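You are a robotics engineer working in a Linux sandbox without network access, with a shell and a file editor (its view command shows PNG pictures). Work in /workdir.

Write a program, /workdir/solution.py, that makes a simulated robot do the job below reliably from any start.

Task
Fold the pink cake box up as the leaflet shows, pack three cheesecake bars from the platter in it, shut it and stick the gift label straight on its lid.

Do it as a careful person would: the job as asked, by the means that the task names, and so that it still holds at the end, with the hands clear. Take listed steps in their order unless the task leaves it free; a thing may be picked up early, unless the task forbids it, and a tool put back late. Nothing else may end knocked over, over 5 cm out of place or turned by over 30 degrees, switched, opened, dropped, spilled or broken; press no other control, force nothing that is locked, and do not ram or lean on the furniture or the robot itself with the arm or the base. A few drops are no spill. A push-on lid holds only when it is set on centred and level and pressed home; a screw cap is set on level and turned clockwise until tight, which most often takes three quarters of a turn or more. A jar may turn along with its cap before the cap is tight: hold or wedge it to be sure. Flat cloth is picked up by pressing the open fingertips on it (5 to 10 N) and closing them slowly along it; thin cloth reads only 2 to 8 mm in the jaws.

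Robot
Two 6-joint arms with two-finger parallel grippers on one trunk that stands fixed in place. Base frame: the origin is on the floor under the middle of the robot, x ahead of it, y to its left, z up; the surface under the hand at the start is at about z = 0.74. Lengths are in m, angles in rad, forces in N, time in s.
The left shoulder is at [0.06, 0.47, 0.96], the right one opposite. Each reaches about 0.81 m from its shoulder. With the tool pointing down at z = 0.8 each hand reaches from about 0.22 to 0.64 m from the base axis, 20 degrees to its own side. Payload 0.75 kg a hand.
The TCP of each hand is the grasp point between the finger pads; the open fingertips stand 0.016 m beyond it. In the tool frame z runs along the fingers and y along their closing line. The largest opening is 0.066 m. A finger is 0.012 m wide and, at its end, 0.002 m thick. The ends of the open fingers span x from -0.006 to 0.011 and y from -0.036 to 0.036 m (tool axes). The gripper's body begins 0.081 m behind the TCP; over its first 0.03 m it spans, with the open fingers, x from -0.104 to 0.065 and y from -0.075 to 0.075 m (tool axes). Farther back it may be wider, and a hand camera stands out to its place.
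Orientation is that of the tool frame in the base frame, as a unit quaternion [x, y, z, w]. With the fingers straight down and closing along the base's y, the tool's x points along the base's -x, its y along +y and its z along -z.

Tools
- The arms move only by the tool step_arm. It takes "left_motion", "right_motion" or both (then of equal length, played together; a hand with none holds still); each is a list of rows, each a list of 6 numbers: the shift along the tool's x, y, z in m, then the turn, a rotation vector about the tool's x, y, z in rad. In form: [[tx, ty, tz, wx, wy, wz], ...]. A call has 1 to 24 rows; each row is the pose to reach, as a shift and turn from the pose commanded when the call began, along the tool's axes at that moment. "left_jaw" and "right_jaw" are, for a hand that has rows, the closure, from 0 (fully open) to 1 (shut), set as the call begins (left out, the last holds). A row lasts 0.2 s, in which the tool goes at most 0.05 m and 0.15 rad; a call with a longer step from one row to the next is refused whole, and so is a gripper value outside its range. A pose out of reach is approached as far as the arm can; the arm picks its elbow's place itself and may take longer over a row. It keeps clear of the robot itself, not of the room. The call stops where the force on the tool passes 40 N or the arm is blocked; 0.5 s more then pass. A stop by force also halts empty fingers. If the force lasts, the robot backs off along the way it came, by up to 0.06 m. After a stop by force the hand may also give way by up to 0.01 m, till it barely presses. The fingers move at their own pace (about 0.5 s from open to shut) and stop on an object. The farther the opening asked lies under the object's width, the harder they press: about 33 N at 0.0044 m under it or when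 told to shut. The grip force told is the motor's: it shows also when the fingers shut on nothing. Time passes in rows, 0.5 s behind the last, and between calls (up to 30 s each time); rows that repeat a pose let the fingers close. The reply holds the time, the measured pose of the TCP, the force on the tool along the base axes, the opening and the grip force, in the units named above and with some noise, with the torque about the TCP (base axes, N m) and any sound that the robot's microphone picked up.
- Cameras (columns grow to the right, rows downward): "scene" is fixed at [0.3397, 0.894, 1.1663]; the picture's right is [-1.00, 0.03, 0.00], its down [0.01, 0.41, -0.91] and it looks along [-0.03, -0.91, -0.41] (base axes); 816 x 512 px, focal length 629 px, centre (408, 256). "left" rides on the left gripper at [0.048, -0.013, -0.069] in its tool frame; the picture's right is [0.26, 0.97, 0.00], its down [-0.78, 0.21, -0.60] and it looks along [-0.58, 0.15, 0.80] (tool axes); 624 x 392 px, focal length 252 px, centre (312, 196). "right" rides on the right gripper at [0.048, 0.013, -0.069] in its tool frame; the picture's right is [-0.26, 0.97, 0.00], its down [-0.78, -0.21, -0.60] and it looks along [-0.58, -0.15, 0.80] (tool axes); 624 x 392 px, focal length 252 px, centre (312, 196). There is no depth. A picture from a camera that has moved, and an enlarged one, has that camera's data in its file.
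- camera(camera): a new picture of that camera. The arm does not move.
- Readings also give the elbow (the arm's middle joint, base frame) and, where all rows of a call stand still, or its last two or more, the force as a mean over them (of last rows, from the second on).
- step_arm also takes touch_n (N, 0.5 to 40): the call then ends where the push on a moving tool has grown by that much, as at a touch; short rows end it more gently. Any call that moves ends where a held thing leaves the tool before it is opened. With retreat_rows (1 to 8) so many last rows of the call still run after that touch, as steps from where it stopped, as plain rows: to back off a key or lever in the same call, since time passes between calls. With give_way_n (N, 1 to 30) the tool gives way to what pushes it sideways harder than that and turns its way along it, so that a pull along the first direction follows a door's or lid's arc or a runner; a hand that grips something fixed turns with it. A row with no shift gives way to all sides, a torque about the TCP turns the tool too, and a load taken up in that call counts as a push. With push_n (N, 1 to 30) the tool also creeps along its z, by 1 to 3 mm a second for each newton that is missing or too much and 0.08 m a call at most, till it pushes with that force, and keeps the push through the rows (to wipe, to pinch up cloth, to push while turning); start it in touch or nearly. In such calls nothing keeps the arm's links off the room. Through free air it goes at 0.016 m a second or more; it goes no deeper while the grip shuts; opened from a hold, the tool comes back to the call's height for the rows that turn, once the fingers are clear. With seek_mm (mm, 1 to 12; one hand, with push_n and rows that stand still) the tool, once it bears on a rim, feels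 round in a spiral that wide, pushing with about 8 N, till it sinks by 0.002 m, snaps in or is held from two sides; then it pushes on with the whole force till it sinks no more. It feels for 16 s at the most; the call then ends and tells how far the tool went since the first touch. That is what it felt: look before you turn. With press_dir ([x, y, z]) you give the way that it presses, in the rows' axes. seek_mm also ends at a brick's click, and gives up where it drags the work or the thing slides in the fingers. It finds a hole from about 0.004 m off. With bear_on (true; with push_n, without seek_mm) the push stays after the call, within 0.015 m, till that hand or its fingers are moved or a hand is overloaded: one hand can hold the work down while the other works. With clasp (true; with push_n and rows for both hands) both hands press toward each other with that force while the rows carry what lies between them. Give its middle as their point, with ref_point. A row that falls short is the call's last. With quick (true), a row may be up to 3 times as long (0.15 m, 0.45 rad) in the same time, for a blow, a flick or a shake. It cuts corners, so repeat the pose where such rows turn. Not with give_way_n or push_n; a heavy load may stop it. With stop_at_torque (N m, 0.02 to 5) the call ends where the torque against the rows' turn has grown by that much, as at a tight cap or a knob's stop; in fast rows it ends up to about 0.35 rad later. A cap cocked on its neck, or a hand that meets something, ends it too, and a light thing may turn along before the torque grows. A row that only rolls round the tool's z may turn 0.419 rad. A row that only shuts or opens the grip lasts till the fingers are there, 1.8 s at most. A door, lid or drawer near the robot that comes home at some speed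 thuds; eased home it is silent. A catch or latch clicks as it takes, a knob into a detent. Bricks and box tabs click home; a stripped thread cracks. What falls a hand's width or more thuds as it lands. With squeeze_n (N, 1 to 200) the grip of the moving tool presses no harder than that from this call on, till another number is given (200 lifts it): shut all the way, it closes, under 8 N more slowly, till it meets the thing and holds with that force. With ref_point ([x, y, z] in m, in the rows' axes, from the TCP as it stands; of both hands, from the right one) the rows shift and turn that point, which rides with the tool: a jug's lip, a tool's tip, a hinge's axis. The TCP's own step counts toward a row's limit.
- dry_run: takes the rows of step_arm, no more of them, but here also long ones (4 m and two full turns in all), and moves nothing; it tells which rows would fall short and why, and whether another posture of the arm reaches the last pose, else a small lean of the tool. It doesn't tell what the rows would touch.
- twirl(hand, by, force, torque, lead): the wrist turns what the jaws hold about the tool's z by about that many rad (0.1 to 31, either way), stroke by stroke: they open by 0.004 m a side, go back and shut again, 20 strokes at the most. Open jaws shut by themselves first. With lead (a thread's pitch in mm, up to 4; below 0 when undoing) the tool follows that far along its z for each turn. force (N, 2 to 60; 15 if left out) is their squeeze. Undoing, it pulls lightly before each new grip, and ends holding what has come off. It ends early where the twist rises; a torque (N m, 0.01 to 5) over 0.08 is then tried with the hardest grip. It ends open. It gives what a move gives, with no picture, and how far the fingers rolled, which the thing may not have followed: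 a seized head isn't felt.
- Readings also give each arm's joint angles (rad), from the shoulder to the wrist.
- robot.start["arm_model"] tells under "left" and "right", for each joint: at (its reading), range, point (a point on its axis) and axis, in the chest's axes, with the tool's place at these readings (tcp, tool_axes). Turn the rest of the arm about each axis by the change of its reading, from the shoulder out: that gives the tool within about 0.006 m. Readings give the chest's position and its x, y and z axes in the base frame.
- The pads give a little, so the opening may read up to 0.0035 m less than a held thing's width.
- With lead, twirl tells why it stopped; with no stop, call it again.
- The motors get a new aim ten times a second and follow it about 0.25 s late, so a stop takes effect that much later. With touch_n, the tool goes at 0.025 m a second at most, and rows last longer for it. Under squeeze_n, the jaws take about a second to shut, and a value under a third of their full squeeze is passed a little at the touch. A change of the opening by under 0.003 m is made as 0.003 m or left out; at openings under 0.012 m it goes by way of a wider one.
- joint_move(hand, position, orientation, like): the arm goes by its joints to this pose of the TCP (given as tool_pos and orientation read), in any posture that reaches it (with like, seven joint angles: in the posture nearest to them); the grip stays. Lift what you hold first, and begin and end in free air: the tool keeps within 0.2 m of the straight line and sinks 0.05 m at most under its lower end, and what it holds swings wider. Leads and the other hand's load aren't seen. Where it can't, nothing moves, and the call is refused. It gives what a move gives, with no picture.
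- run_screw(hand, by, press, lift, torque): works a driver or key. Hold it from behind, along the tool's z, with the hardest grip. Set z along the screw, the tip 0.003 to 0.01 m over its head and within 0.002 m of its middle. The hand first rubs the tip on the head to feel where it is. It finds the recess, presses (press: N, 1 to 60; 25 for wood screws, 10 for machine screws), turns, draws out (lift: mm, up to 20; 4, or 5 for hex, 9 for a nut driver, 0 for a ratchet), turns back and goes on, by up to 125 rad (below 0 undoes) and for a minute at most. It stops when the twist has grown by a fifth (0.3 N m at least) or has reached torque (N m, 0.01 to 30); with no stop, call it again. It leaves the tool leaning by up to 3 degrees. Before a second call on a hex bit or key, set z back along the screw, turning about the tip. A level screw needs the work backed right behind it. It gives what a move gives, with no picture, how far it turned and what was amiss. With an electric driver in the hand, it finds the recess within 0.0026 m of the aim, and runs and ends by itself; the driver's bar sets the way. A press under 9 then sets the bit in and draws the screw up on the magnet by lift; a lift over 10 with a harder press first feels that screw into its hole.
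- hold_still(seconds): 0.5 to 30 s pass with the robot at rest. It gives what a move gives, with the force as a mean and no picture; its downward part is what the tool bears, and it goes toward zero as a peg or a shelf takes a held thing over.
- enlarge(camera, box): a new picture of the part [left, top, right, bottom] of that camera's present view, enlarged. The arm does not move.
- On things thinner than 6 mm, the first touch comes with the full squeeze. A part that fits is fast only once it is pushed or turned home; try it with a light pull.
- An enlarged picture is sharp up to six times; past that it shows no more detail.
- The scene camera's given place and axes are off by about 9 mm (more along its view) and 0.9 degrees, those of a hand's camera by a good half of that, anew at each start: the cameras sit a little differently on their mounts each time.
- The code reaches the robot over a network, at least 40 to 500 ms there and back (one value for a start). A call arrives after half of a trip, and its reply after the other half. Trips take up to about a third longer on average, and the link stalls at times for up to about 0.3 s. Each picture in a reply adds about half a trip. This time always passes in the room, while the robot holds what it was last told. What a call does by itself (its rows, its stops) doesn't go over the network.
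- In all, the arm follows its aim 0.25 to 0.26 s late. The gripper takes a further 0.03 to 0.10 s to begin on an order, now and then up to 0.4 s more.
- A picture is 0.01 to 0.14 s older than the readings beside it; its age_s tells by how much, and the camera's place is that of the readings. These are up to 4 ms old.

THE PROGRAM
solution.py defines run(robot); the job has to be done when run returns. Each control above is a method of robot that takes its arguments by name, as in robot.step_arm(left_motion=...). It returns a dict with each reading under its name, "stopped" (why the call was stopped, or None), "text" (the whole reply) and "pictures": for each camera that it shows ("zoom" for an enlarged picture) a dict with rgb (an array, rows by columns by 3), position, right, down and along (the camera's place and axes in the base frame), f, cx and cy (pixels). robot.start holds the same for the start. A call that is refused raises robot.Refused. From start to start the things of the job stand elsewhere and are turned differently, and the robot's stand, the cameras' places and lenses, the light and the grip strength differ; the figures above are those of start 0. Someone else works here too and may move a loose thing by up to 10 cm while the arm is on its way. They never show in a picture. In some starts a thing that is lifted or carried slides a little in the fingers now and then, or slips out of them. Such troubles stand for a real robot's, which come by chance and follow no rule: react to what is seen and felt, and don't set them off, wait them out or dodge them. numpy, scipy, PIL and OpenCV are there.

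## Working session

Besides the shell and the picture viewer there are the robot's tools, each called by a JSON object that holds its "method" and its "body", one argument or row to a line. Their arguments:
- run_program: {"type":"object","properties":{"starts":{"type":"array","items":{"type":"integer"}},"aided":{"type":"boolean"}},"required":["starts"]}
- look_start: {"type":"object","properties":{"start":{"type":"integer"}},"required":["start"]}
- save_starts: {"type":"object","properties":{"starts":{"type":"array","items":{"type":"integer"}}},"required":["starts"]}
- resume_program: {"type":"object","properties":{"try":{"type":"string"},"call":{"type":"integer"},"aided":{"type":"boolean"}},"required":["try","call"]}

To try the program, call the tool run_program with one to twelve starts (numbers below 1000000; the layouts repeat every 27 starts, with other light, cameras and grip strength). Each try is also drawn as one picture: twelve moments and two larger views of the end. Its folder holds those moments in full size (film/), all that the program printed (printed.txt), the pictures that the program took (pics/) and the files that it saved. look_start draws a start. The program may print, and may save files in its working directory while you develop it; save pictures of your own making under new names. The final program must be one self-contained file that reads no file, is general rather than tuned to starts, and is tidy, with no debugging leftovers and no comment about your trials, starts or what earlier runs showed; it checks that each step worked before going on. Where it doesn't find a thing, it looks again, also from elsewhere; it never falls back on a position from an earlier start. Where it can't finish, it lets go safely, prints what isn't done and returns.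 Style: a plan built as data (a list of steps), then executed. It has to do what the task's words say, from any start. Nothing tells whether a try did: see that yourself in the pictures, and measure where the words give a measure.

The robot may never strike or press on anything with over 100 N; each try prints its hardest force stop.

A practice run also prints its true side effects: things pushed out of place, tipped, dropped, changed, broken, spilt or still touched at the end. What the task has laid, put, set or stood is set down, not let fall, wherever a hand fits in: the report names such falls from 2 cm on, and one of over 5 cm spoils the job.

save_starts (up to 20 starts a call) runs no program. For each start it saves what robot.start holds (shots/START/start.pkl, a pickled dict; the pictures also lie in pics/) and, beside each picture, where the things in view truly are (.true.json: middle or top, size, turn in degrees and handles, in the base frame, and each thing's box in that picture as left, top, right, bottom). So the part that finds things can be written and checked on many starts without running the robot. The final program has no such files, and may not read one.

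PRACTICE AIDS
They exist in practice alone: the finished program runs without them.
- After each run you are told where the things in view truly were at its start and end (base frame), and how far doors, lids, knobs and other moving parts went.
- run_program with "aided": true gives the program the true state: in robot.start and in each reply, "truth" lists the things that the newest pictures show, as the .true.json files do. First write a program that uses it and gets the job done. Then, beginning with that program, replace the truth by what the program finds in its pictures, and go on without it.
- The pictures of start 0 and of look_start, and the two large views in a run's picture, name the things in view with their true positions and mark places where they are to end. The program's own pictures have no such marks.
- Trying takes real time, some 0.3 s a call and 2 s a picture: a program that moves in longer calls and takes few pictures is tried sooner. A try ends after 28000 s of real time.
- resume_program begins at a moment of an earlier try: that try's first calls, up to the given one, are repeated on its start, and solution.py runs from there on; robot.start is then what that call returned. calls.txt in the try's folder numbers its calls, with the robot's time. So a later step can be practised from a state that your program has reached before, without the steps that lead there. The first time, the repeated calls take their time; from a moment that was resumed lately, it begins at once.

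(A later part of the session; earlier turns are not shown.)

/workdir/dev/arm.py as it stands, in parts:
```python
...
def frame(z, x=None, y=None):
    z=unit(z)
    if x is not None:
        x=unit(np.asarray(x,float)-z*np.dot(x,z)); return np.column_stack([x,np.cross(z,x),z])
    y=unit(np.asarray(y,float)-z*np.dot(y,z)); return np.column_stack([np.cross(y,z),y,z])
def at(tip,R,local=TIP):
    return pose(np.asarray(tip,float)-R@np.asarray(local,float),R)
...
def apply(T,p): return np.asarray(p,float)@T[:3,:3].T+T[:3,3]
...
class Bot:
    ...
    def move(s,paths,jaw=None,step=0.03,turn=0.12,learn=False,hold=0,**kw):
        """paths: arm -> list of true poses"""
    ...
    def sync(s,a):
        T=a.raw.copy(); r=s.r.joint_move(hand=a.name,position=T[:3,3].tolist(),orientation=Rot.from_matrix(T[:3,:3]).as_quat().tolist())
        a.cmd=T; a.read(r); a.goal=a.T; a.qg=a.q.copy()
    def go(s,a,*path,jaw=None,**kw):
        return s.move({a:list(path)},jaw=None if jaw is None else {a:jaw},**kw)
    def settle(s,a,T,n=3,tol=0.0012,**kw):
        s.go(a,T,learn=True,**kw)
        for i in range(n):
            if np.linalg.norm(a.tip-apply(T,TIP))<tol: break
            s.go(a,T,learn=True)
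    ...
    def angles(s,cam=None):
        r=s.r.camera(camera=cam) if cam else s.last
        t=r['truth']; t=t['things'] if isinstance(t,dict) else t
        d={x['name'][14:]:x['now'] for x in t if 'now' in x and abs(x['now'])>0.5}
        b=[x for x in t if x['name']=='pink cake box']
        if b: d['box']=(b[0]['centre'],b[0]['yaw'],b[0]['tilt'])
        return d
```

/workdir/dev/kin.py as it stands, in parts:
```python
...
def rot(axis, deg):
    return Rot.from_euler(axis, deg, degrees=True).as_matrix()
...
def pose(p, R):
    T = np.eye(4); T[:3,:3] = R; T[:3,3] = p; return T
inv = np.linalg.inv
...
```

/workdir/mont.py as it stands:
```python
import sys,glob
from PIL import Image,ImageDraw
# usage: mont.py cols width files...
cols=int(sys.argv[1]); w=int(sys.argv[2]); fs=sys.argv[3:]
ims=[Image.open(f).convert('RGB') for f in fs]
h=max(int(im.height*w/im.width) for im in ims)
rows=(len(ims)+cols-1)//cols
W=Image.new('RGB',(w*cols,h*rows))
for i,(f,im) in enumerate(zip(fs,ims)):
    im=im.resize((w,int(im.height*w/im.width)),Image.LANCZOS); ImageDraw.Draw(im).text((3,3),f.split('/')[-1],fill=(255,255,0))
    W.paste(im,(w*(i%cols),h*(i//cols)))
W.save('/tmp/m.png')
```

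```bash
cd /workdir && ls start0/pics shots/5/pics runs/005_start5 runs/005_start5/pics | head -80
```

```text
runs/005_start5:
calls.txt
film
film.png
log.pkl
pics
printed.txt
solution.py

runs/005_start5/pics:
000_left.json
000_left.png
000_right.json
000_right.png
000_scene.json
000_scene.png
003_right.json
003_right.png
006_right.json
006_right.png
008_right.json
008_right.png
010_right.json
010_right.png
013_right.json
013_right.png
015_right.json
015_right.png
017_right.json
017_right.png
020_right.json
020_right.png
022_right.json
022_right.png
024_right.json
024_right.png
027_right.json
027_right.png
029_right.json
029_right.png
031_right.json
031_right.png
034_right.json
034_right.png
036_right.json
036_right.png
039_right.json
039_right.png
041_right.json
041_right.png
043_right.json
043_right.png
046_right.json
046_right.png
048_right.json
048_right.png
050_right.json
050_right.png
053_right.json
053_right.png
058_left.json
058_left.png
060_left.json
060_left.png
063_left.json
063_left.png
065_left.json
065_left.png
067_left.json
067_left.png
070_left.json
070_left.png
073_left.json
073_left.png
075_left.json
075_left.png
077_left.json
077_left.png
080_left.json
080_left.png
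```

View /workdir/start0/pics/000_scene.png

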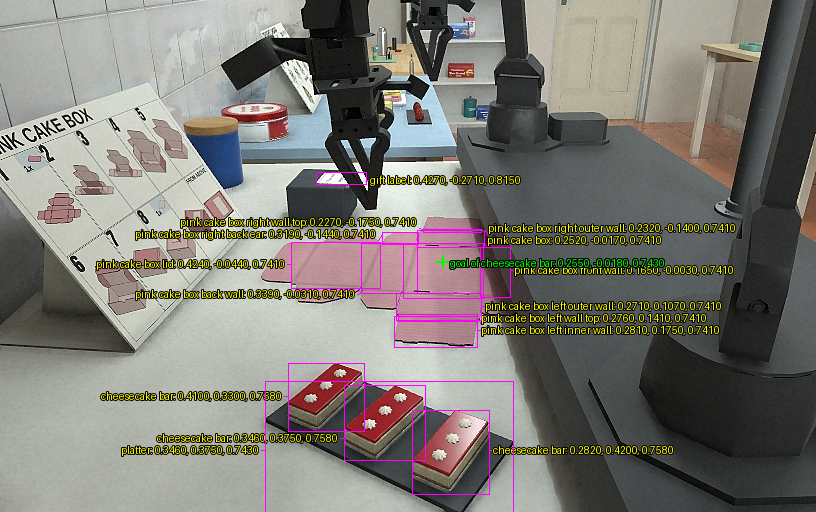

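View /workdir/runs/017_start5/film.png

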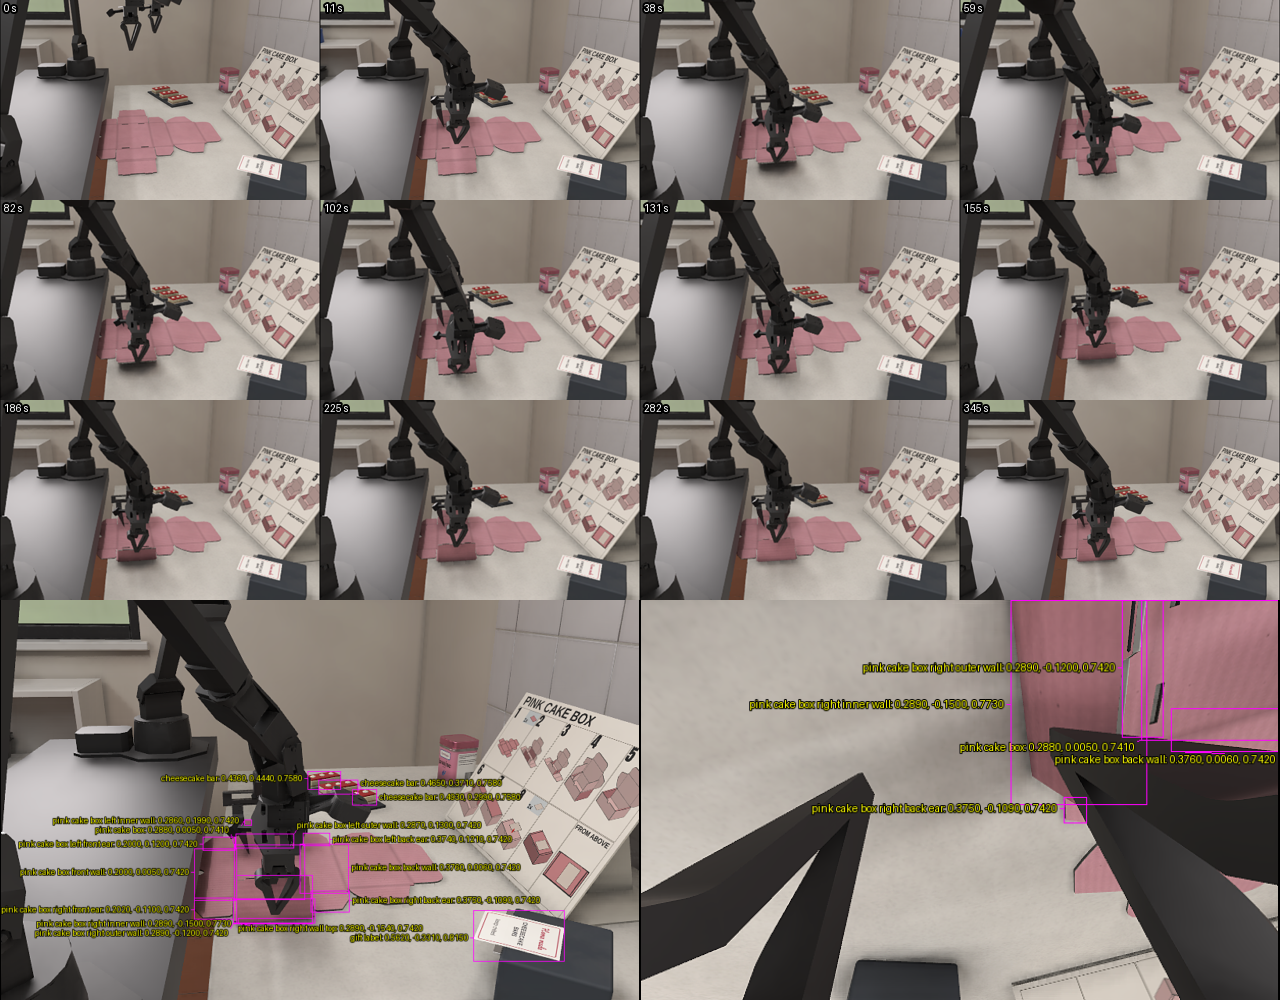

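```bash
cd /workdir && ls -la pics runs; cat runs/017_start5/printed.txt | tail -30; cat shots/5/pics/000_scene.true.json | python3 -c "
import json,sys
d=json.load(sys.stdin)
for t in d['things']: print(t)
print({k:v for k,v in d.items() if k!='things'})"
```

```text
pics:
total 8
drwxr-xr-x 2 agent agent 4096 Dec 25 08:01 .
drwxr-xr-x 7 agent agent 4096 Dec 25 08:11 ..

runs:
total 72
drwxr-xr-x 18 agent agent 4096 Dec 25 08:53 .
drwxr-xr-x  7 agent agent 4096 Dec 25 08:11 ..
drwxr-xr-x  4 agent agent 4096 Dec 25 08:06 002_start0
drwxr-xr-x  4 agent agent 4096 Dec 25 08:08 003_start5
drwxr-xr-x  4 agent agent 4096 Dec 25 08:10 004_start5
drwxr-xr-x  4 agent agent 4096 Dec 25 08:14 005_start5
drwxr-xr-x  4 agent agent 4096 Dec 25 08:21 006_start5
drwxr-xr-x  4 agent agent 4096 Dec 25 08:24 007_start5
drwxr-xr-x  4 agent agent 4096 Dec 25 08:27 008_start5
drwxr-xr-x  4 agent agent 4096 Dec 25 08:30 009_start5
drwxr-xr-x  4 agent agent 4096 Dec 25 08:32 010_start5
drwxr-xr-x  4 agent agent 4096 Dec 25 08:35 011_start5
drwxr-xr-x  4 agent agent 4096 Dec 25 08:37 012_start5
drwxr-xr-x  4 agent agent 4096 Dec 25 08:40 013_start5
drwxr-xr-x  4 agent agent 4096 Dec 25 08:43 014_start5
drwxr-xr-x  4 agent agent 4096 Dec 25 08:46 015_start5
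drwxr-xr-x  4 agent agent 4096 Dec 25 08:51 016_start5
drwxr-xr-x  4 agent agent 4096 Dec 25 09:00 017_start5
      [14.6, 13.8, 0]
10 10 0.012 [np.float64(0.8), 1, array([224.5,   0.5,   1.3]), array([ -1.2, -11.3,   0.1])] -> [217.9   0.3  30.4] [-0.6 -9.9  1. ] [13.8, 13.1, 0] slip 0.2
      [14.8, 13.6, 0]
3 10 0.004 [np.float64(0.8), 0, array([224.2,  -1.3,   1.4]), array([ -3.2, -12.4,   3.3])] -> [218.6  -1.2  28.2] [ -0.9 -10.5   1.5] [12.7, 12.0, 0] slip 0.2
      [13.9, 12.6, 0]
3 7 0.012 [np.float64(0.4), 1, array([224.8,   1.4,   1.1]), array([ -1.3, -12. ,   1.4])] -> [218.7   1.   29.4] [ 0.5 -8.2 -0.3] [13.5, 13.4, 0] slip -0.4
      [14.2, 13.8, 0]
3 13 0.008 [np.float64(0.6), 0, array([224.6,  -0.6,   0.8]), array([ -1.4, -13.9,   1.1])] -> [218.4  -0.7  29.4] [ -0.2 -10.9   2.5] [13.8, 12.9, 0] slip -0.4
      [14.7, 13.1, 0]
20 10 0.004 [np.float64(1.2), 0, array([224.5,  -0.5,   2. ]), array([ -3.4, -12.7,   4.3])] -> [205.1  -3.1  36.2] [-0.6  0.1 -1.2] [0, 0, 0] slip 35.0
      [0, 0, 0]
10 13 0.004 [np.float64(0.7), 0, array([223.9,   0.4,   1.7]), array([ -1.5, -15. ,   3.7])] -> [217.7   0.5  30.2] [ -1.  -13.5   2.2] [14.1, 12.4, 0] slip 0.6
      [15.0, 12.6, 0]
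10 5 0.004 [np.float64(0.8), 0, array([224.9,  -0.1,   1.1]), array([-1.8, -8.8,  5.4])] -> [220.5   0.1  27.3] [-0.6 -7.7  0. ] [10.6, 10.4, 1.7] slip -0.6
      [13.1, 12.5, 0]
6 10 0.006 [np.float64(0.8), 1, array([224.6,   0.3,   0.8]), array([ -1.4, -12.3,   1.2])] -> [186.5  -3.   54.2] [ 0.3 -2.2 -0.8] [52.7, 12.5, 3.1] slip -9.0
      [54.8, 12.5, 3.6]
[28.4, 0.8, 0]
70 0 [60.7, 10.7, 1.6] [-0.4 -3.4  1.1] -> [30.9, 1.3, 0.8] [30.9, 1.3, 0.8]
90 0 [75.9, 11.4, 4.0] [-1.3 -4.3  1.5] -> [36.6, 1.3, 0.7] [36.6, 1.3, 0.7]
120 0 [115.6, 11.0, 5.5] [-1.  -3.6  1.3] -> [57.9, 1.4, 0.9] [57.9, 1.4, 0.8]
120 10 [117.5, 8.7, 3.1] [-1.8 -3.2  0.9] -> [70.0, 1.4, 0.9] [70.0, 1.4, 0.9]
120 0 [118.5, 7.0, 2.4] [-2.8 -4.3  2.2] -> [70.0, 1.4, 0] [70.0, 1.4, 0]
150 0 [148.5, 8.2, 1.9] [-1.8 -3.2  1.7] -> [77.4, 1.4, 0] [77.4, 1.4, 0]
150 10 [149.0, 7.3, 1.8] [-1.7 -3.3  1.9] -> [89.6, 1.4, 0] [89.6, 1.4, 0]
170 0 [154.4, 21.8, 0] [-0.7 -4.2  3.1] -> [90.9, 7.7, 0] [90.9, 7.7, 0]
170 10 [154.3, 22.0, 0] [-1.4 -3.7  3.8] -> [92.4, 10.7, 0] [92.4, 10.7, 0]
178 0 [154.1, 25.8, 0] [-2.4 -9.  12.3] -> [92.4, 11.4, 0] [92.4, 11.4, 0]
178 20 [154.1, 25.9, 0] [ -4.6 -10.5  16.1] -> [92.4, 12.6, 0] [92.4, 12.6, 0]
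[92.4, 12.6, 0]
{'name': 'pink cake box', 'centre': [0.286, 0.003, 0.741], 'size': [0.186, 0.113, 0.003], 'yaw': -90.0, 'tilt': 0, 'foot_top_z': [0.74, 0.743], 'box': [297, 314, 393, 383]}
{'name': 'cheesecake bar', 'centre': [0.465, 0.371, 0.758], 'size': [0.086, 0.04, 0.025], 'yaw': 20.0, 'tilt': 0, 'foot_top_z': [0.746, 0.771], 'box': [406, 230, 456, 254]}
{'name': 'pink cake box inside', 'top': [0.29, 0.003, 0.743], 'size': [0.142, 0.086], 'yaw': -90.0}
{'name': 'cheesecake bar', 'centre': [0.493, 0.299, 0.758], 'size': [0.086, 0.04, 0.025], 'yaw': 25.0, 'tilt': 0, 'foot_top_z': [0.746, 0.771], 'box': [428, 242, 480, 268]}
{'name': 'cheesecake bar', 'centre': [0.436, 0.444, 0.758], 'size': [0.086, 0.04, 0.025], 'yaw': 24.0, 'tilt': 0, 'foot_top_z': [0.746, 0.771], 'box': [387, 219, 434, 242]}
{'name': 'gift label', 'centre': [0.562, -0.331, 0.815], 'size': [0.07, 0.09, 0.0], 'yaw': -124.0, 'tilt': 0, 'foot_top_z': [0.814, 0.816], 'box': [604, 397, 720, 462]}
{'name': 'platter', 'centre': [0.465, 0.371, 0.743], 'size': [0.11, 0.235, 0.006], 'yaw': 22.0, 'tilt': 0, 'foot_top_z': [0.74, 0.746], 'box': [376, 233, 492, 276]}
{'name': 'pink cake box right outer wall', 'centre': [0.287, -0.122, 0.741], 'moves': 'turns', 'axis': [-1.0, 0.0, 0.0], 'pivot': [0.287, -0.09, 0.741], 'now': -0.0, 'shut_open': [90.0, 0.0], 'box': [295, 378, 399, 414]}
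{'name': 'pink cake box right wall top', 'centre': [0.287, -0.157, 0.741], 'moves': 'turns', 'axis': [-1.0, 0.0, 0.0], 'pivot': [0.287, -0.153, 0.741], 'now': 0.0, 'shut_open': [90.0, 0.0], 'box': [299, 406, 396, 415]}
{'name': 'pink cake box right front ear', 'centre': [0.2, -0.112, 0.741], 'handles': [[0.204, -0.132, 0.741]], 'moves': 'turns', 'axis': [-1.0, 0.0, 0.0], 'pivot': [0.198, -0.087, 0.741], 'now': -0.0, 'shut_open': [90.0, 0.0], 'box': [245, 382, 295, 409]}
{'name': 'pink cake box front wall', 'centre': [0.199, 0.003, 0.741], 'moves': 'turns', 'axis': [0.0, 1.0, 0.0], 'pivot': [0.23, 0.003, 0.741], 'now': -0.0, 'shut_open': [90.0, 0.0], 'box': [247, 318, 300, 384]}
{'name': 'pink cake box right back ear', 'centre': [0.373, -0.111, 0.741], 'handles': [[0.37, -0.131, 0.741]], 'moves': 'turns', 'axis': [-1.0, 0.0, 0.0], 'pivot': [0.375, -0.086, 0.741], 'now': 0.0, 'shut_open': [90.0, 0.0], 'box': [394, 373, 443, 400]}
{'name': 'pink cake box back wall', 'centre': [0.374, 0.004, 0.741], 'moves': 'turns', 'axis': [0.0, -1.0, 0.0], 'pivot': [0.343, 0.003, 0.741], 'now': -0.0, 'shut_open': [90.0, 0.0], 'box': [378, 313, 443, 378]}
{'name': 'pink cake box right inner wall', 'centre': [0.287, -0.191, 0.741], 'handles': [[0.287, -0.214, 0.741]], 'moves': 'turns', 'axis': [-1.0, 0.0, 0.0], 'pivot': [0.287, -0.16, 0.741], 'now': 0.0, 'shut_open': [90.0, 0.0], 'box': [299, 409, 400, 450]}
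{'name': 'pink cake box right lid wing', 'centre': [0.462, -0.101, 0.741], 'handles': [[0.473, -0.124, 0.741]], 'moves': 'turns', 'axis': [-1.0, 0.0, 0.0], 'pivot': [0.459, -0.078, 0.741], 'now': 0.0, 'shut_open': [90.0, 0.0], 'box': [444, 366, 522, 392]}
{'name': 'pink cake box left outer wall', 'centre': [0.286, 0.128, 0.741], 'moves': 'turns', 'axis': [1.0, 0.0, 0.0], 'pivot': [0.286, 0.096, 0.741], 'now': -0.0, 'shut_open': [90.0, 0.0], 'box': [299, 297, 379, 318]}
{'time_s': 0.0}
```

```bash
cd /workdir && ls runs/003_start5/pics runs/004_start5/pics runs/002_start0/pics; cat runs/003_start5/solution.py | head -40
```

```text
runs/002_start0/pics:
000_left.json
000_left.png
000_right.json
000_right.png
000_scene.json
000_scene.png
001_zoom.json
001_zoom.png
002_zoom.json
002_zoom.png
003_zoom.json
003_zoom.png
004_zoom.json
004_zoom.png
005_zoom.json
005_zoom.png

runs/003_start5/pics:
000_left.json
000_left.png
000_right.json
000_right.png
000_scene.json
000_scene.png
003_right.json
003_right.png

runs/004_start5/pics:
000_left.json
000_left.png
000_right.json
000_right.png
000_scene.json
000_scene.png
003_zoom.json
003_zoom.png
004_right.json
004_right.png
007_zoom.json
007_zoom.png
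008_right.json
008_right.png
010_zoom.json
010_zoom.png
011_right.json
011_right.png
015_right.json
015_right.png
017_right.json
017_right.png
019_right.json
019_right.png
import numpy as np, time, pickle
from scipy.spatial.transform import Rotation as Rot
def toolR(yaw=0,pitch=0,roll=0):
    R0=np.diag([-1.,1,-1])
    return Rot.from_euler('z',yaw,degrees=True).as_matrix()@Rot.from_euler('y',pitch,degrees=True).as_matrix()@Rot.from_euler('x',roll,degrees=True).as_matrix()@R0
def run(robot):
    s=robot.start
    cmd={h:(np.array(s[h+'_tool_pos']),Rot.from_quat(s[h+'_orientation']).as_matrix()) for h in('left','right')}
    log=[]
    def go(h,p,R,**kw):
        p0,R0=cmd[h]; d=R0.T@(np.array(p)-p0); w=Rot.from_matrix(R0.T@R).as_rotvec()
        n=int(max(np.linalg.norm(d)/0.04,np.linalg.norm(w)/0.14))+1
        rows=[list(np.r_[d,w]*(i+1)/n) for i in range(n)]
        t=time.time()
        r=robot.step_arm(**{h+'_motion':rows},**kw)
        cmd[h]=(np.array(p),R)
        Rm=Rot.from_quat(r[h+'_orientation']).as_matrix()
        print(h,n,'real %.1f'%(time.time()-t),'t',r['time_s'],'err',((np.array(r[h+'_tool_pos'])-p)*1000).round(1),np.degrees(Rot.from_matrix(Rm@R.T).as_rotvec()).round(1),r[h+'_ft_force'],r['stopped'],list(r.get('pictures',{}).keys()), 'truth' in r)
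        return r
    r=go('left',[0.3,0.3,1.0],toolR())
    print(r['text'])
    for p,R in [([0.34,0.0,1.0],toolR(0,25)),([0.36,0.0,0.95],toolR(0,35)),([0.28,0,0.95],toolR(0,0)),([0.3,-0.1,0.88],toolR(0,20)),([0.45,0.0,0.88],toolR(0,20))]:
        r=go('right',p,R)
        t=time.time(); r=robot.camera(camera='right'); print('cam %.1f'%(time.time()-t),r['time_s'])
    print(r['text'], r.keys())
    go('right',[0.35,-0.1,0.9],toolR(0,0),right_jaw=1)
    robot.camera(camera='right')
    robot.camera(camera='scene')
    r=robot.dry_run(right_motion=[[0,0,0.1,0,0,0],[0,0,0.1,0,1.5,0]]); print(r['text'])
```

```bash
cd /workdir && python3 mont.py 3 1800 runs/002_start0/pics/00[1-5]_zoom.png && python3 -c "
from PIL import Image; print(Image.open('/tmp/m.png').size)"
```

```text
(5400, 2260)
```

View /tmp/m.png

```text
read_image /tmp/m.png failed: ret.returncode=1, ret.stderr=b'convert: the picture is 5400x2260 pixels; each side may be at most 4096\n'
```

```bash
cd /workdir && python3 mont.py 3 600 runs/002_start0/pics/00[1-5]_zoom.png
```

```text
(no output)
```

View /tmp/m.png

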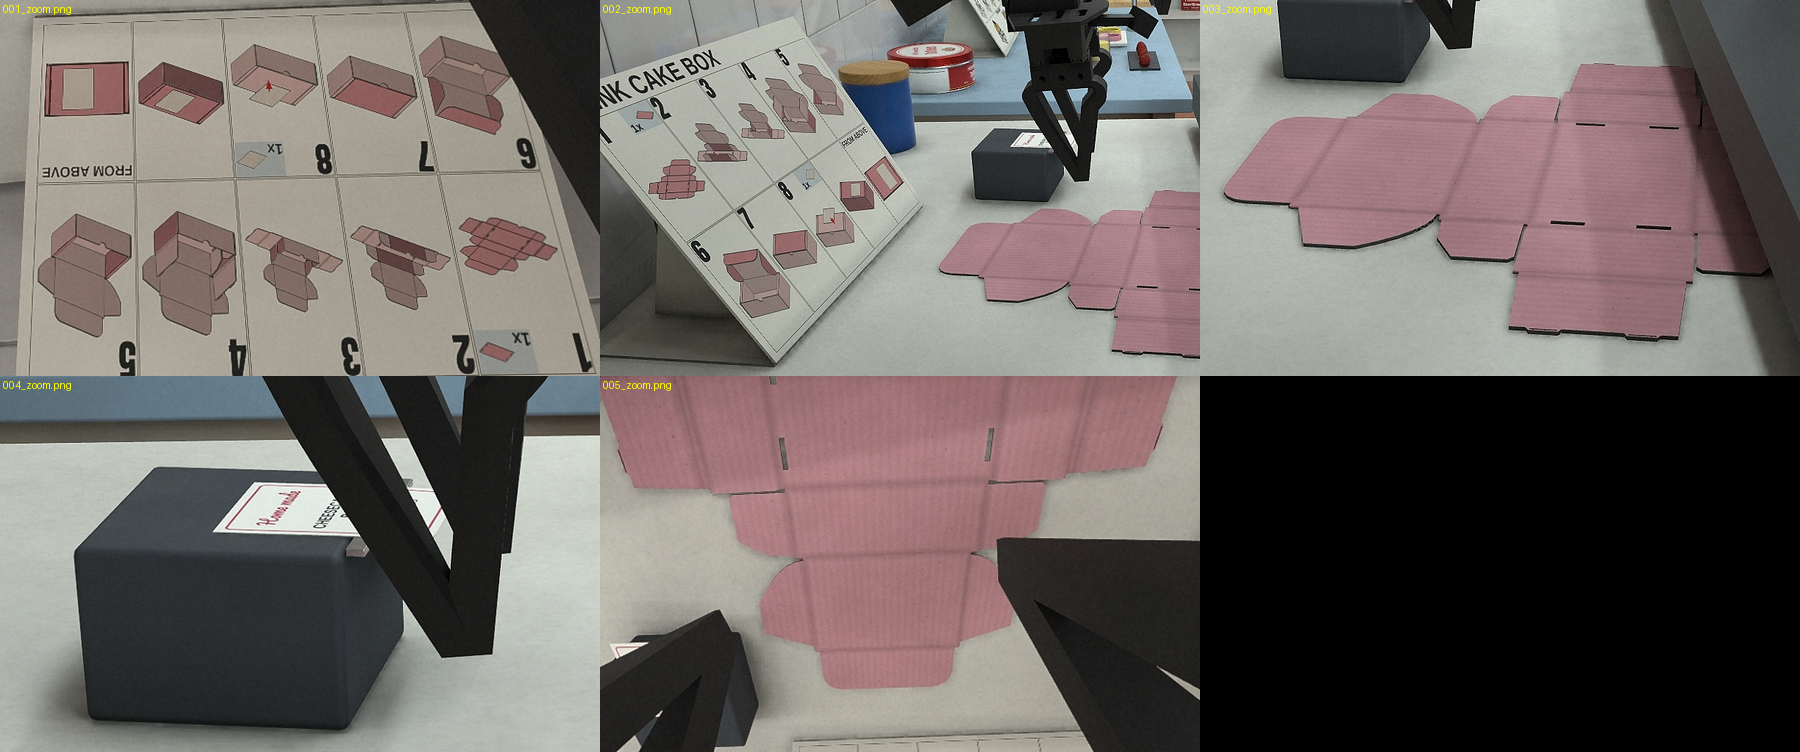

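```bash
cd /workdir && python3 mont.py 3 600 runs/004_start5/pics/0*_zoom.png; cat runs/004_start5/pics/003_zoom.json; sed -n 1,60p runs/004_start5/solution.py | tail -22; python3 -c "
import pickle
st=pickle.load(open('shots/5/start.pkl','rb')); print(st['arm_model']['right']); print(st.keys())"
```

```text
{"position": [0.2682, -0.8257, 1.163], "right": [0.9909, -0.1344, 0.0], "down": [-0.047, -0.3463, -0.9369], "along": [0.1259, 0.9284, -0.3495], "f": 1630.5, "cx": 296.7, "cy": 267.6, "age_s": 0.036}        r=robot.step_arm(**{h+'_motion':rows},**kw)
        cmd[h]=(np.array(p),R)
        Rm=Rot.from_quat(r[h+'_orientation']).as_matrix()
        print(h,n,'real %.1f'%(time.time()-t),'t',r['time_s'],'err',((np.array(r[h+'_tool_pos'])-p)*1000).round(1),np.degrees(Rot.from_matrix(Rm@R.T).as_rotvec()).round(1),r[h+'_ft_force'],r['stopped'],list(r.get('pictures',{}).keys()), 'truth' in r)
        return r
    sc=s['pictures']['scene']
    def zoom(p,half=68):
        d=np.array(p)-sc['position']; u=sc['cx']+sc['f']*d@sc['right']/(d@sc['along']); v=sc['cy']+sc['f']*d@sc['down']/(d@sc['along'])
        return robot.enlarge(camera='scene',box=[int(u-half*1.6),int(v-half),int(u+half*1.6),int(v+half)])
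    go('left',[0.3,0.35,1.0],toolR())
    for yaw,jaw in((0,0),(90,0),(90,1)):
        go('right',[0.4,-0.2,0.86],toolR(yaw,0,0),right_jaw=jaw)
        zoom([0.4,-0.2,0.93],110)
        r=robot.camera(camera='right')
    print(r['text'], r.keys())
    r=robot.dry_run(right_motion=[[0,0,0.1,0,0,0],[0,0,0.1,0,1.5,0]]); print(r['text'])
    go('right',[0.35,-0.1,1.0],toolR(0,0,0),right_jaw=0)
    robot.camera(camera='right')
    go('right',[0.35,-0.08,0.98],toolR(0,15,0),right_jaw=0)
    robot.camera(camera='right')
    go('right',[0.35,-0.03,0.98],toolR(90,0,0)@Rot.from_euler('y',20,degrees=True).as_matrix(),right_jaw=0)
    robot.camera(camera='right')
{'at': [1.07425, 0.41678, 0.0, 0.99135, 0.00122, 1.7565, 1.06901], 'range': [[-3.05433, 3.05433], [-1.81514, 1.22173], [0.0, 0.0], [0.03491, 3.10669], [-3.05433, 3.05433], [-1.8326, 2.19911], [-3.05433, 3.05433]], 'point': [[0.06, -0.47, -0.0481], [0.06, -0.47, 0.0], [0.06, -0.47, 0.0], [0.1438, -0.3153, 0.2502], [0.2378, -0.1418, 0.2826], [0.2848, -0.055, 0.2988], [0.2836, -0.0571, 0.1941]], 'axis': [[0.0, 0.0, 1.0], [-0.8793, 0.4764, 0.0], [0.0, 0.0, 0.0], [-0.8793, 0.4764, 0.0], [0.4701, 0.8676, 0.162], [-0.8793, 0.4762, 0.0011], [-0.0119, -0.0196, -0.9997]], 'slides': [False, False, False, False, False, False, False], 'tcp': [0.2825, -0.059, 0.0991], 'tool_axes': [[-0.9999, -0.0046, 0.0112], [-0.0048, 0.9998, -0.0195], [-0.0111, -0.0196, -0.9997]]}
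dict_keys(['stopped', 'text', 'time_s', 'left_tool_pos', 'left_orientation', 'left_ft_force', 'left_ft_torque', 'left_gripper_width', 'left_finger_force', 'left_joint angles', 'left_elbow', 'right_tool_pos', 'right_orientation', 'right_ft_force', 'right_ft_torque', 'right_gripper_width', 'right_finger_force', 'right_joint angles', 'right_elbow', 'chest position', 'chest axes', 'pictures', 'arm_model'])
```

View /tmp/m.png

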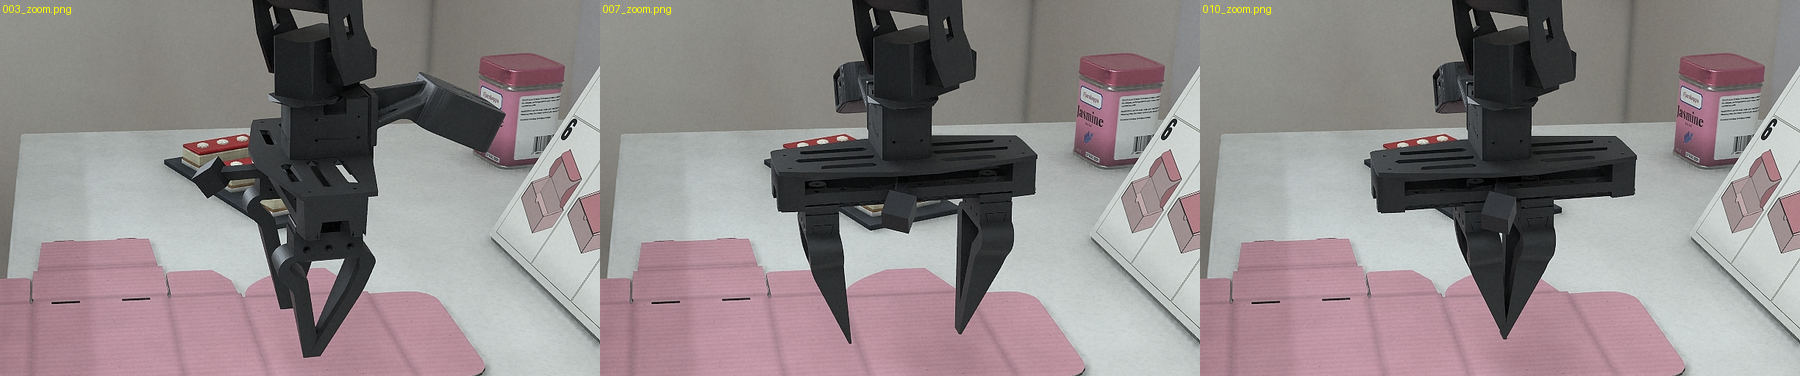

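```bash
cd /workdir && cp dev/exp.py dev/exp2.py && cat > dev/exp.py <<'EOF'
import pickle,os
np.set_printoptions(suppress=True,legacy='1.25')
def run(robot):
    print(os.getcwd(),os.path.exists('/workdir/dev/kin.py'))
    b=Bot(robot); L,R=b.L,b.R
    R.dq=np.radians([1.01,-0.12,0.15,-2.37,-0.8,0.4]); L.dq=np.radians([0.44,-0.2,0.55,-0.21,-1.87,-1.38]); b.sync(L); b.sync(R)
    B=pose([0.2863,0.0033,0.74],rot('z',-89.8)); P=lambda x,y,z:apply(B,np.array([x,y,z])/1000); D=lambda *v:B[:3,:3]@np.array(v,float)
    def tool(az,tilt):  # tips lean toward box azimuth az
        h=D(np.cos(np.radians(az)),np.sin(np.radians(az)),0); t=np.radians(tilt)
        return frame(h*np.sin(t)-np.array([0,0,np.cos(t)]),x=-h*np.cos(t)-np.array([0,0,np.sin(t)]))
    def ang():
        d=b.angles(); return [d.get('right '+k,0) for k in('inner wall','wall top','outer wall')]
    RL=tool(0,25); RR=frame(D(0,0,-1),y=D(-1,0,0)); lo=(0.004,0.002,0.016)
    A=lambda x,z: at(P(x,0,z),RR,lo)
    tp=lambda: (apply(inv(B),apply(R.T,lo))*1000).round(1)
    b.move({L:[at(P(-60,0,120),RL)],R:[A(235,100)]},jaw={L:0,R:1},learn=True)
    b.settle(L,at(P(-60,0,15),RL)); b.go(L,at(P(-60,0,5),RL))
    L.push=np.array([0,0,-18.]); b.go(L,at(P(-60,0,4),RL)); b.angles('scene')
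    for face,lean,push in [('back',-10,10),('back',-15,10),('back',-20,10),('back',-27,10),('back',-35,10),('back',-45,10),('back',-20,7),('side',-10,10),('side',-16,10),('side',-22,10),('side',-30,10),('side',-40,10)]:
        step=.008; top=28
        c,yaw,_=b.angles()['box']; B=pose([c[0],c[1],0.74],rot('z',yaw))
        z=D(-np.tan(np.radians(lean)),0,-1)
        if face=='back': RR=frame(z,y=D(-1,0,0)); lo=(0.004,0.002,0.016)
        else: RR=frame(z,x=D(1,0,0)); lo=(-0.001,0,0.016)
        b.go(R,A(230,25)); b.go(R,A(230,10),learn=True); z=8
        while z>-6:
            z-=2; b.go(R,A(230,z))
            if R.F[2]>4: break
        z0=tp()[2]
        R.push=D(-push,0,0); b.go(R,A(224,z),step=0.005); out=[z0]
        for i in range(6):
            if tp()[0]<226.5 and R.F[2]<6: break
            z+=0.7; b.go(R,A(224,z))
        out+=[i,tp(),R.F]
        def arc(a,r): t=np.radians(a); return A(160+r*np.cos(t),z+r*np.sin(t))
        t=np.radians(top/2); R.push=-push*D(np.cos(t),0,np.sin(t))
        b.go(R,*[arc(a,64) for a in np.linspace(4,top,7)],step=step); an=ang()
        h=63*np.sin(np.radians(an[2]))+7*np.sin(np.radians(sum(an[1:])))+61.5*np.sin(np.radians(sum(an)))
        print(face,lean,push,out,'->',tp(),R.F,an,'slip %.1f'%(tp()[2]-z0-h))
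        R.push=np.zeros(3); b.go(R,arc(20,75),A(235,25))
EOF
cat dev/kin.py dev/arm.py dev/exp.py > solution.py
```

```text
(no output)
```

{"method": "run_program", "body": {
  "starts": [5],
  "aided": true
}}

```text
start 5: the program ran to its end; ended at 167 s after 159 calls; force stops 0; side effects: cakebox is still touched; picture: runs/018_start5/film.png
truly, at the start (base frame, m): pink cake box middle [0.286, 0.003, 0.741], turned -90.0 degrees; cheesecake bar middle [0.465, 0.371, 0.758], turned 20.0 degrees; pink cake box inside top [0.29, 0.003, 0.743], turned -90.0 degrees; cheesecake bar middle [0.493, 0.299, 0.758], turned 25.0 degrees; cheesecake bar middle [0.436, 0.444, 0.758], turned 24.0 degrees; gift label middle [0.562, -0.331, 0.815], turned -124.0 degrees; platter middle [0.465, 0.371, 0.743], turned 22.0 degrees; pink cake box right outer wall middle [0.287, -0.122, 0.741], turned to -0.0 degrees (shut 90.0, open 0.0); pink cake box right wall top middle [0.287, -0.157, 0.741], turned to 0.0 degrees (shut 90.0, open 0.0); pink cake box right front ear middle [0.2, -0.112, 0.741], turned to -0.0 degrees (shut 90.0, open 0.0); pink cake box front wall middle [0.199, 0.003, 0.741], turned to -0.0 degrees (shut 90.0, open 0.0); pink cake box right back ear middle [0.373, -0.111, 0.741], turned to 0.0 degrees (shut 90.0, open 0.0); pink cake box back wall middle [0.374, 0.004, 0.741], turned to -0.0 degrees (shut 90.0, open 0.0); pink cake box right inner wall middle [0.287, -0.191, 0.741], turned to 0.0 degrees (shut 90.0, open 0.0); pink cake box right lid wing middle [0.462, -0.101, 0.741], turned to 0.0 degrees (shut 90.0, open 0.0); pink cake box left outer wall middle [0.286, 0.128, 0.741], turned to -0.0 degrees (shut 90.0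, open 0.0)
truly, at the end (base frame, m): pink cake box middle [0.288, 0.004, 0.741], turned -89.0 degrees; cheesecake bar middle [0.465, 0.371, 0.758], turned 20.0 degrees; cheesecake bar middle [0.493, 0.299, 0.758], turned 25.0 degrees; cheesecake bar middle [0.436, 0.444, 0.758], turned 24.0 degrees; gift label middle [0.562, -0.331, 0.815], turned -124.0 degrees; pink cake box right inner wall middle [0.29, -0.19, 0.742], turned to 1.9 degrees (shut 90.0, open 0.0); pink cake box left outer wall middle [0.287, 0.129, 0.742], turned to 0.1 degrees (shut 90.0, open 0.0); pink cake box right wall top middle [0.29, -0.156, 0.742], turned to -1.6 degrees (shut 90.0, open 0.0); pink cake box left wall top middle [0.287, 0.164, 0.742], turned to -0.0 degrees (shut 90.0, open 0.0); pink cake box left back ear middle [0.374, 0.12, 0.742], turned to 0.0 degrees (shut 90.0, open 0.0); pink cake box left front ear middle [0.2, 0.118, 0.742], turned to 0.0 degrees (shut 90.0, open 0.0); pink cake box right outer wall middle [0.289, -0.121, 0.742], turned to 0.1 degrees (shut 90.0, open 0.0); pink cake box front wall middle [0.2, 0.003, 0.742], turned to 0.1 degrees (shut 90.0, open 0.0); pink cake box back wall middle [0.376, 0.005, 0.742], turned to 0.0 degrees (shut 90.0, open 0.0); pink cake box left inner wall middle [0.286, 0.198, 0.742], turned to -0.0 degrees (shut 90.0, open 0.0); pink cake box right back ear middle [0.376, -0.11, 0.742], turned to -0.0 degrees (shut 90.0, open 0.0)
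truly, parts that move: pink cake box right outer wall turns from 90 (shut) to 0 (open) degrees: -0 at the start, -0 to 0.6 on the way, 0.1 at the end; pink cake box right wall top turns from 90 (shut) to 0 (open) degrees: 0 at the start, -1.7 to 15 on the way, -1.6 at the end; pink cake box right front ear turns from 90 (shut) to 0 (open) degrees: -0 at the start, -0 to -0 on the way, -0 at the end; pink cake box front wall turns from 90 (shut) to 0 (open) degrees: -0 at the start, -0 to 0.1 on the way, 0.1 at the end; pink cake box right back ear turns from 90 (shut) to 0 (open) degrees: 0 at the start, 0 to 0 on the way, -0 at the end; pink cake box back wall turns from 90 (shut) to 0 (open) degrees: -0 at the start, -0 to -0 on the way, 0 at the end; pink cake box right inner wall turns from 90 (shut) to 0 (open) degrees: 0 at the start, -0.2 to 17.6 on the way, 1.9 at the end; pink cake box right lid wing turns from 90 (shut) to 0 (open) degrees: 0 at the start, 0 to 0 on the way, 0 at the end
/workdir/runs/018_start5 True
back -10 10 [0.4, 1, array([224.9,   0. ,   0.5]), array([ -0.9, -12.6,   1.5])] -> [218.3  -0.2  29.2] [ 1.3 -7.5  0.1] [13.2, 13.1, 0] slip -0.0
back -15 10 [0.1, 0, array([225.2,  -0.4,   0.2]), array([ -2.2, -13. ,   2.5])] -> [217.6  -0.8  30.3] [ -0.3 -10.3   2. ] [14.4, 13.2, 0] slip 0.1
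back -20 10 [0.2, 1, array([226.2,  -0.3,   0.6]), array([ -2.4, -14. ,   0.8])] -> [218.9  -0.2  28.1] [ -1.5 -11.7   2.6] [13.9, 12.3, 0] slip -0.7
back -27 10 [-0.1, 3, array([226.4,   0.9,   0.2]), array([ -2.2, -12.4,   0.2])] -> [201.2  -4.3  29.3] [-0.6  0.2 -2.1] [0, 0, 0] slip 29.4
back -35 10 [-0.1, 4, array([226.3,   0.4,   0.7]), array([  0.4, -11. ,   1.4])] -> [202.2  -5.1  29.3] [ 0.4  0.  -1.2] [0, 0, 0] slip 29.4
back -45 10 [-0.2, 3, array([225. ,   0.4,   1.7]), array([-0.4, -9.1,  2.5])] -> [203.9  -5.2  26.9] [-0.7 -0.4 -1.7] [0, 0, 0] slip 27.1
back -20 7 [0.1, 0, array([225.3,   0.7,   0.8]), array([ -2.3, -10.9,   4.8])] -> [218.2   0.5  29.2] [-0.3 -7.7  0.5] [13.4, 13.1, 0] slip 0.1
side -10 10 [0.6, 5, array([226.5,   1.1,   3. ]), array([ -0.8, -12.9,  -1.2])] -> [201.6  -2.   36.9] [ 0.5 -0.6 -1.8] [0, 0, 0] slip 36.3
side -16 10 [0.9, 5, array([226.5,   1.3,   2.9]), array([  0.4, -11.3,  -1.5])] -> [216.6   1.5  35. ] [-1.1 -9.2  1.4] [17.6, 15.0, 0] slip -0.8
side -22 10 [1.2, 5, array([228.2,   0.8,   1.6]), array([ -0.2, -13.9,  -1.5])] -> [199.8  -5.1  35. ] [-0.3 -0.7 -2.1] [2.8, 0, 0] slip 30.8
side -30 10 [1.1, 5, array([208.9,  -5.7,   5.5]), array([-1.1, -0.5, -1.9])] -> [201.6  -5.1  31.8] [ 0.2  0.5 -1.6] [1.9, -1.6, 0] slip 30.6
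side -40 10 [1.6, 2, array([218.1,  -0. ,   4.4]), array([ 1.4, -4.5,  4.7])] -> [203.2  -4.9  30.9] [ 0.8 -0.2 -1.1] [1.9, -1.6, 0] slip 29.2
```

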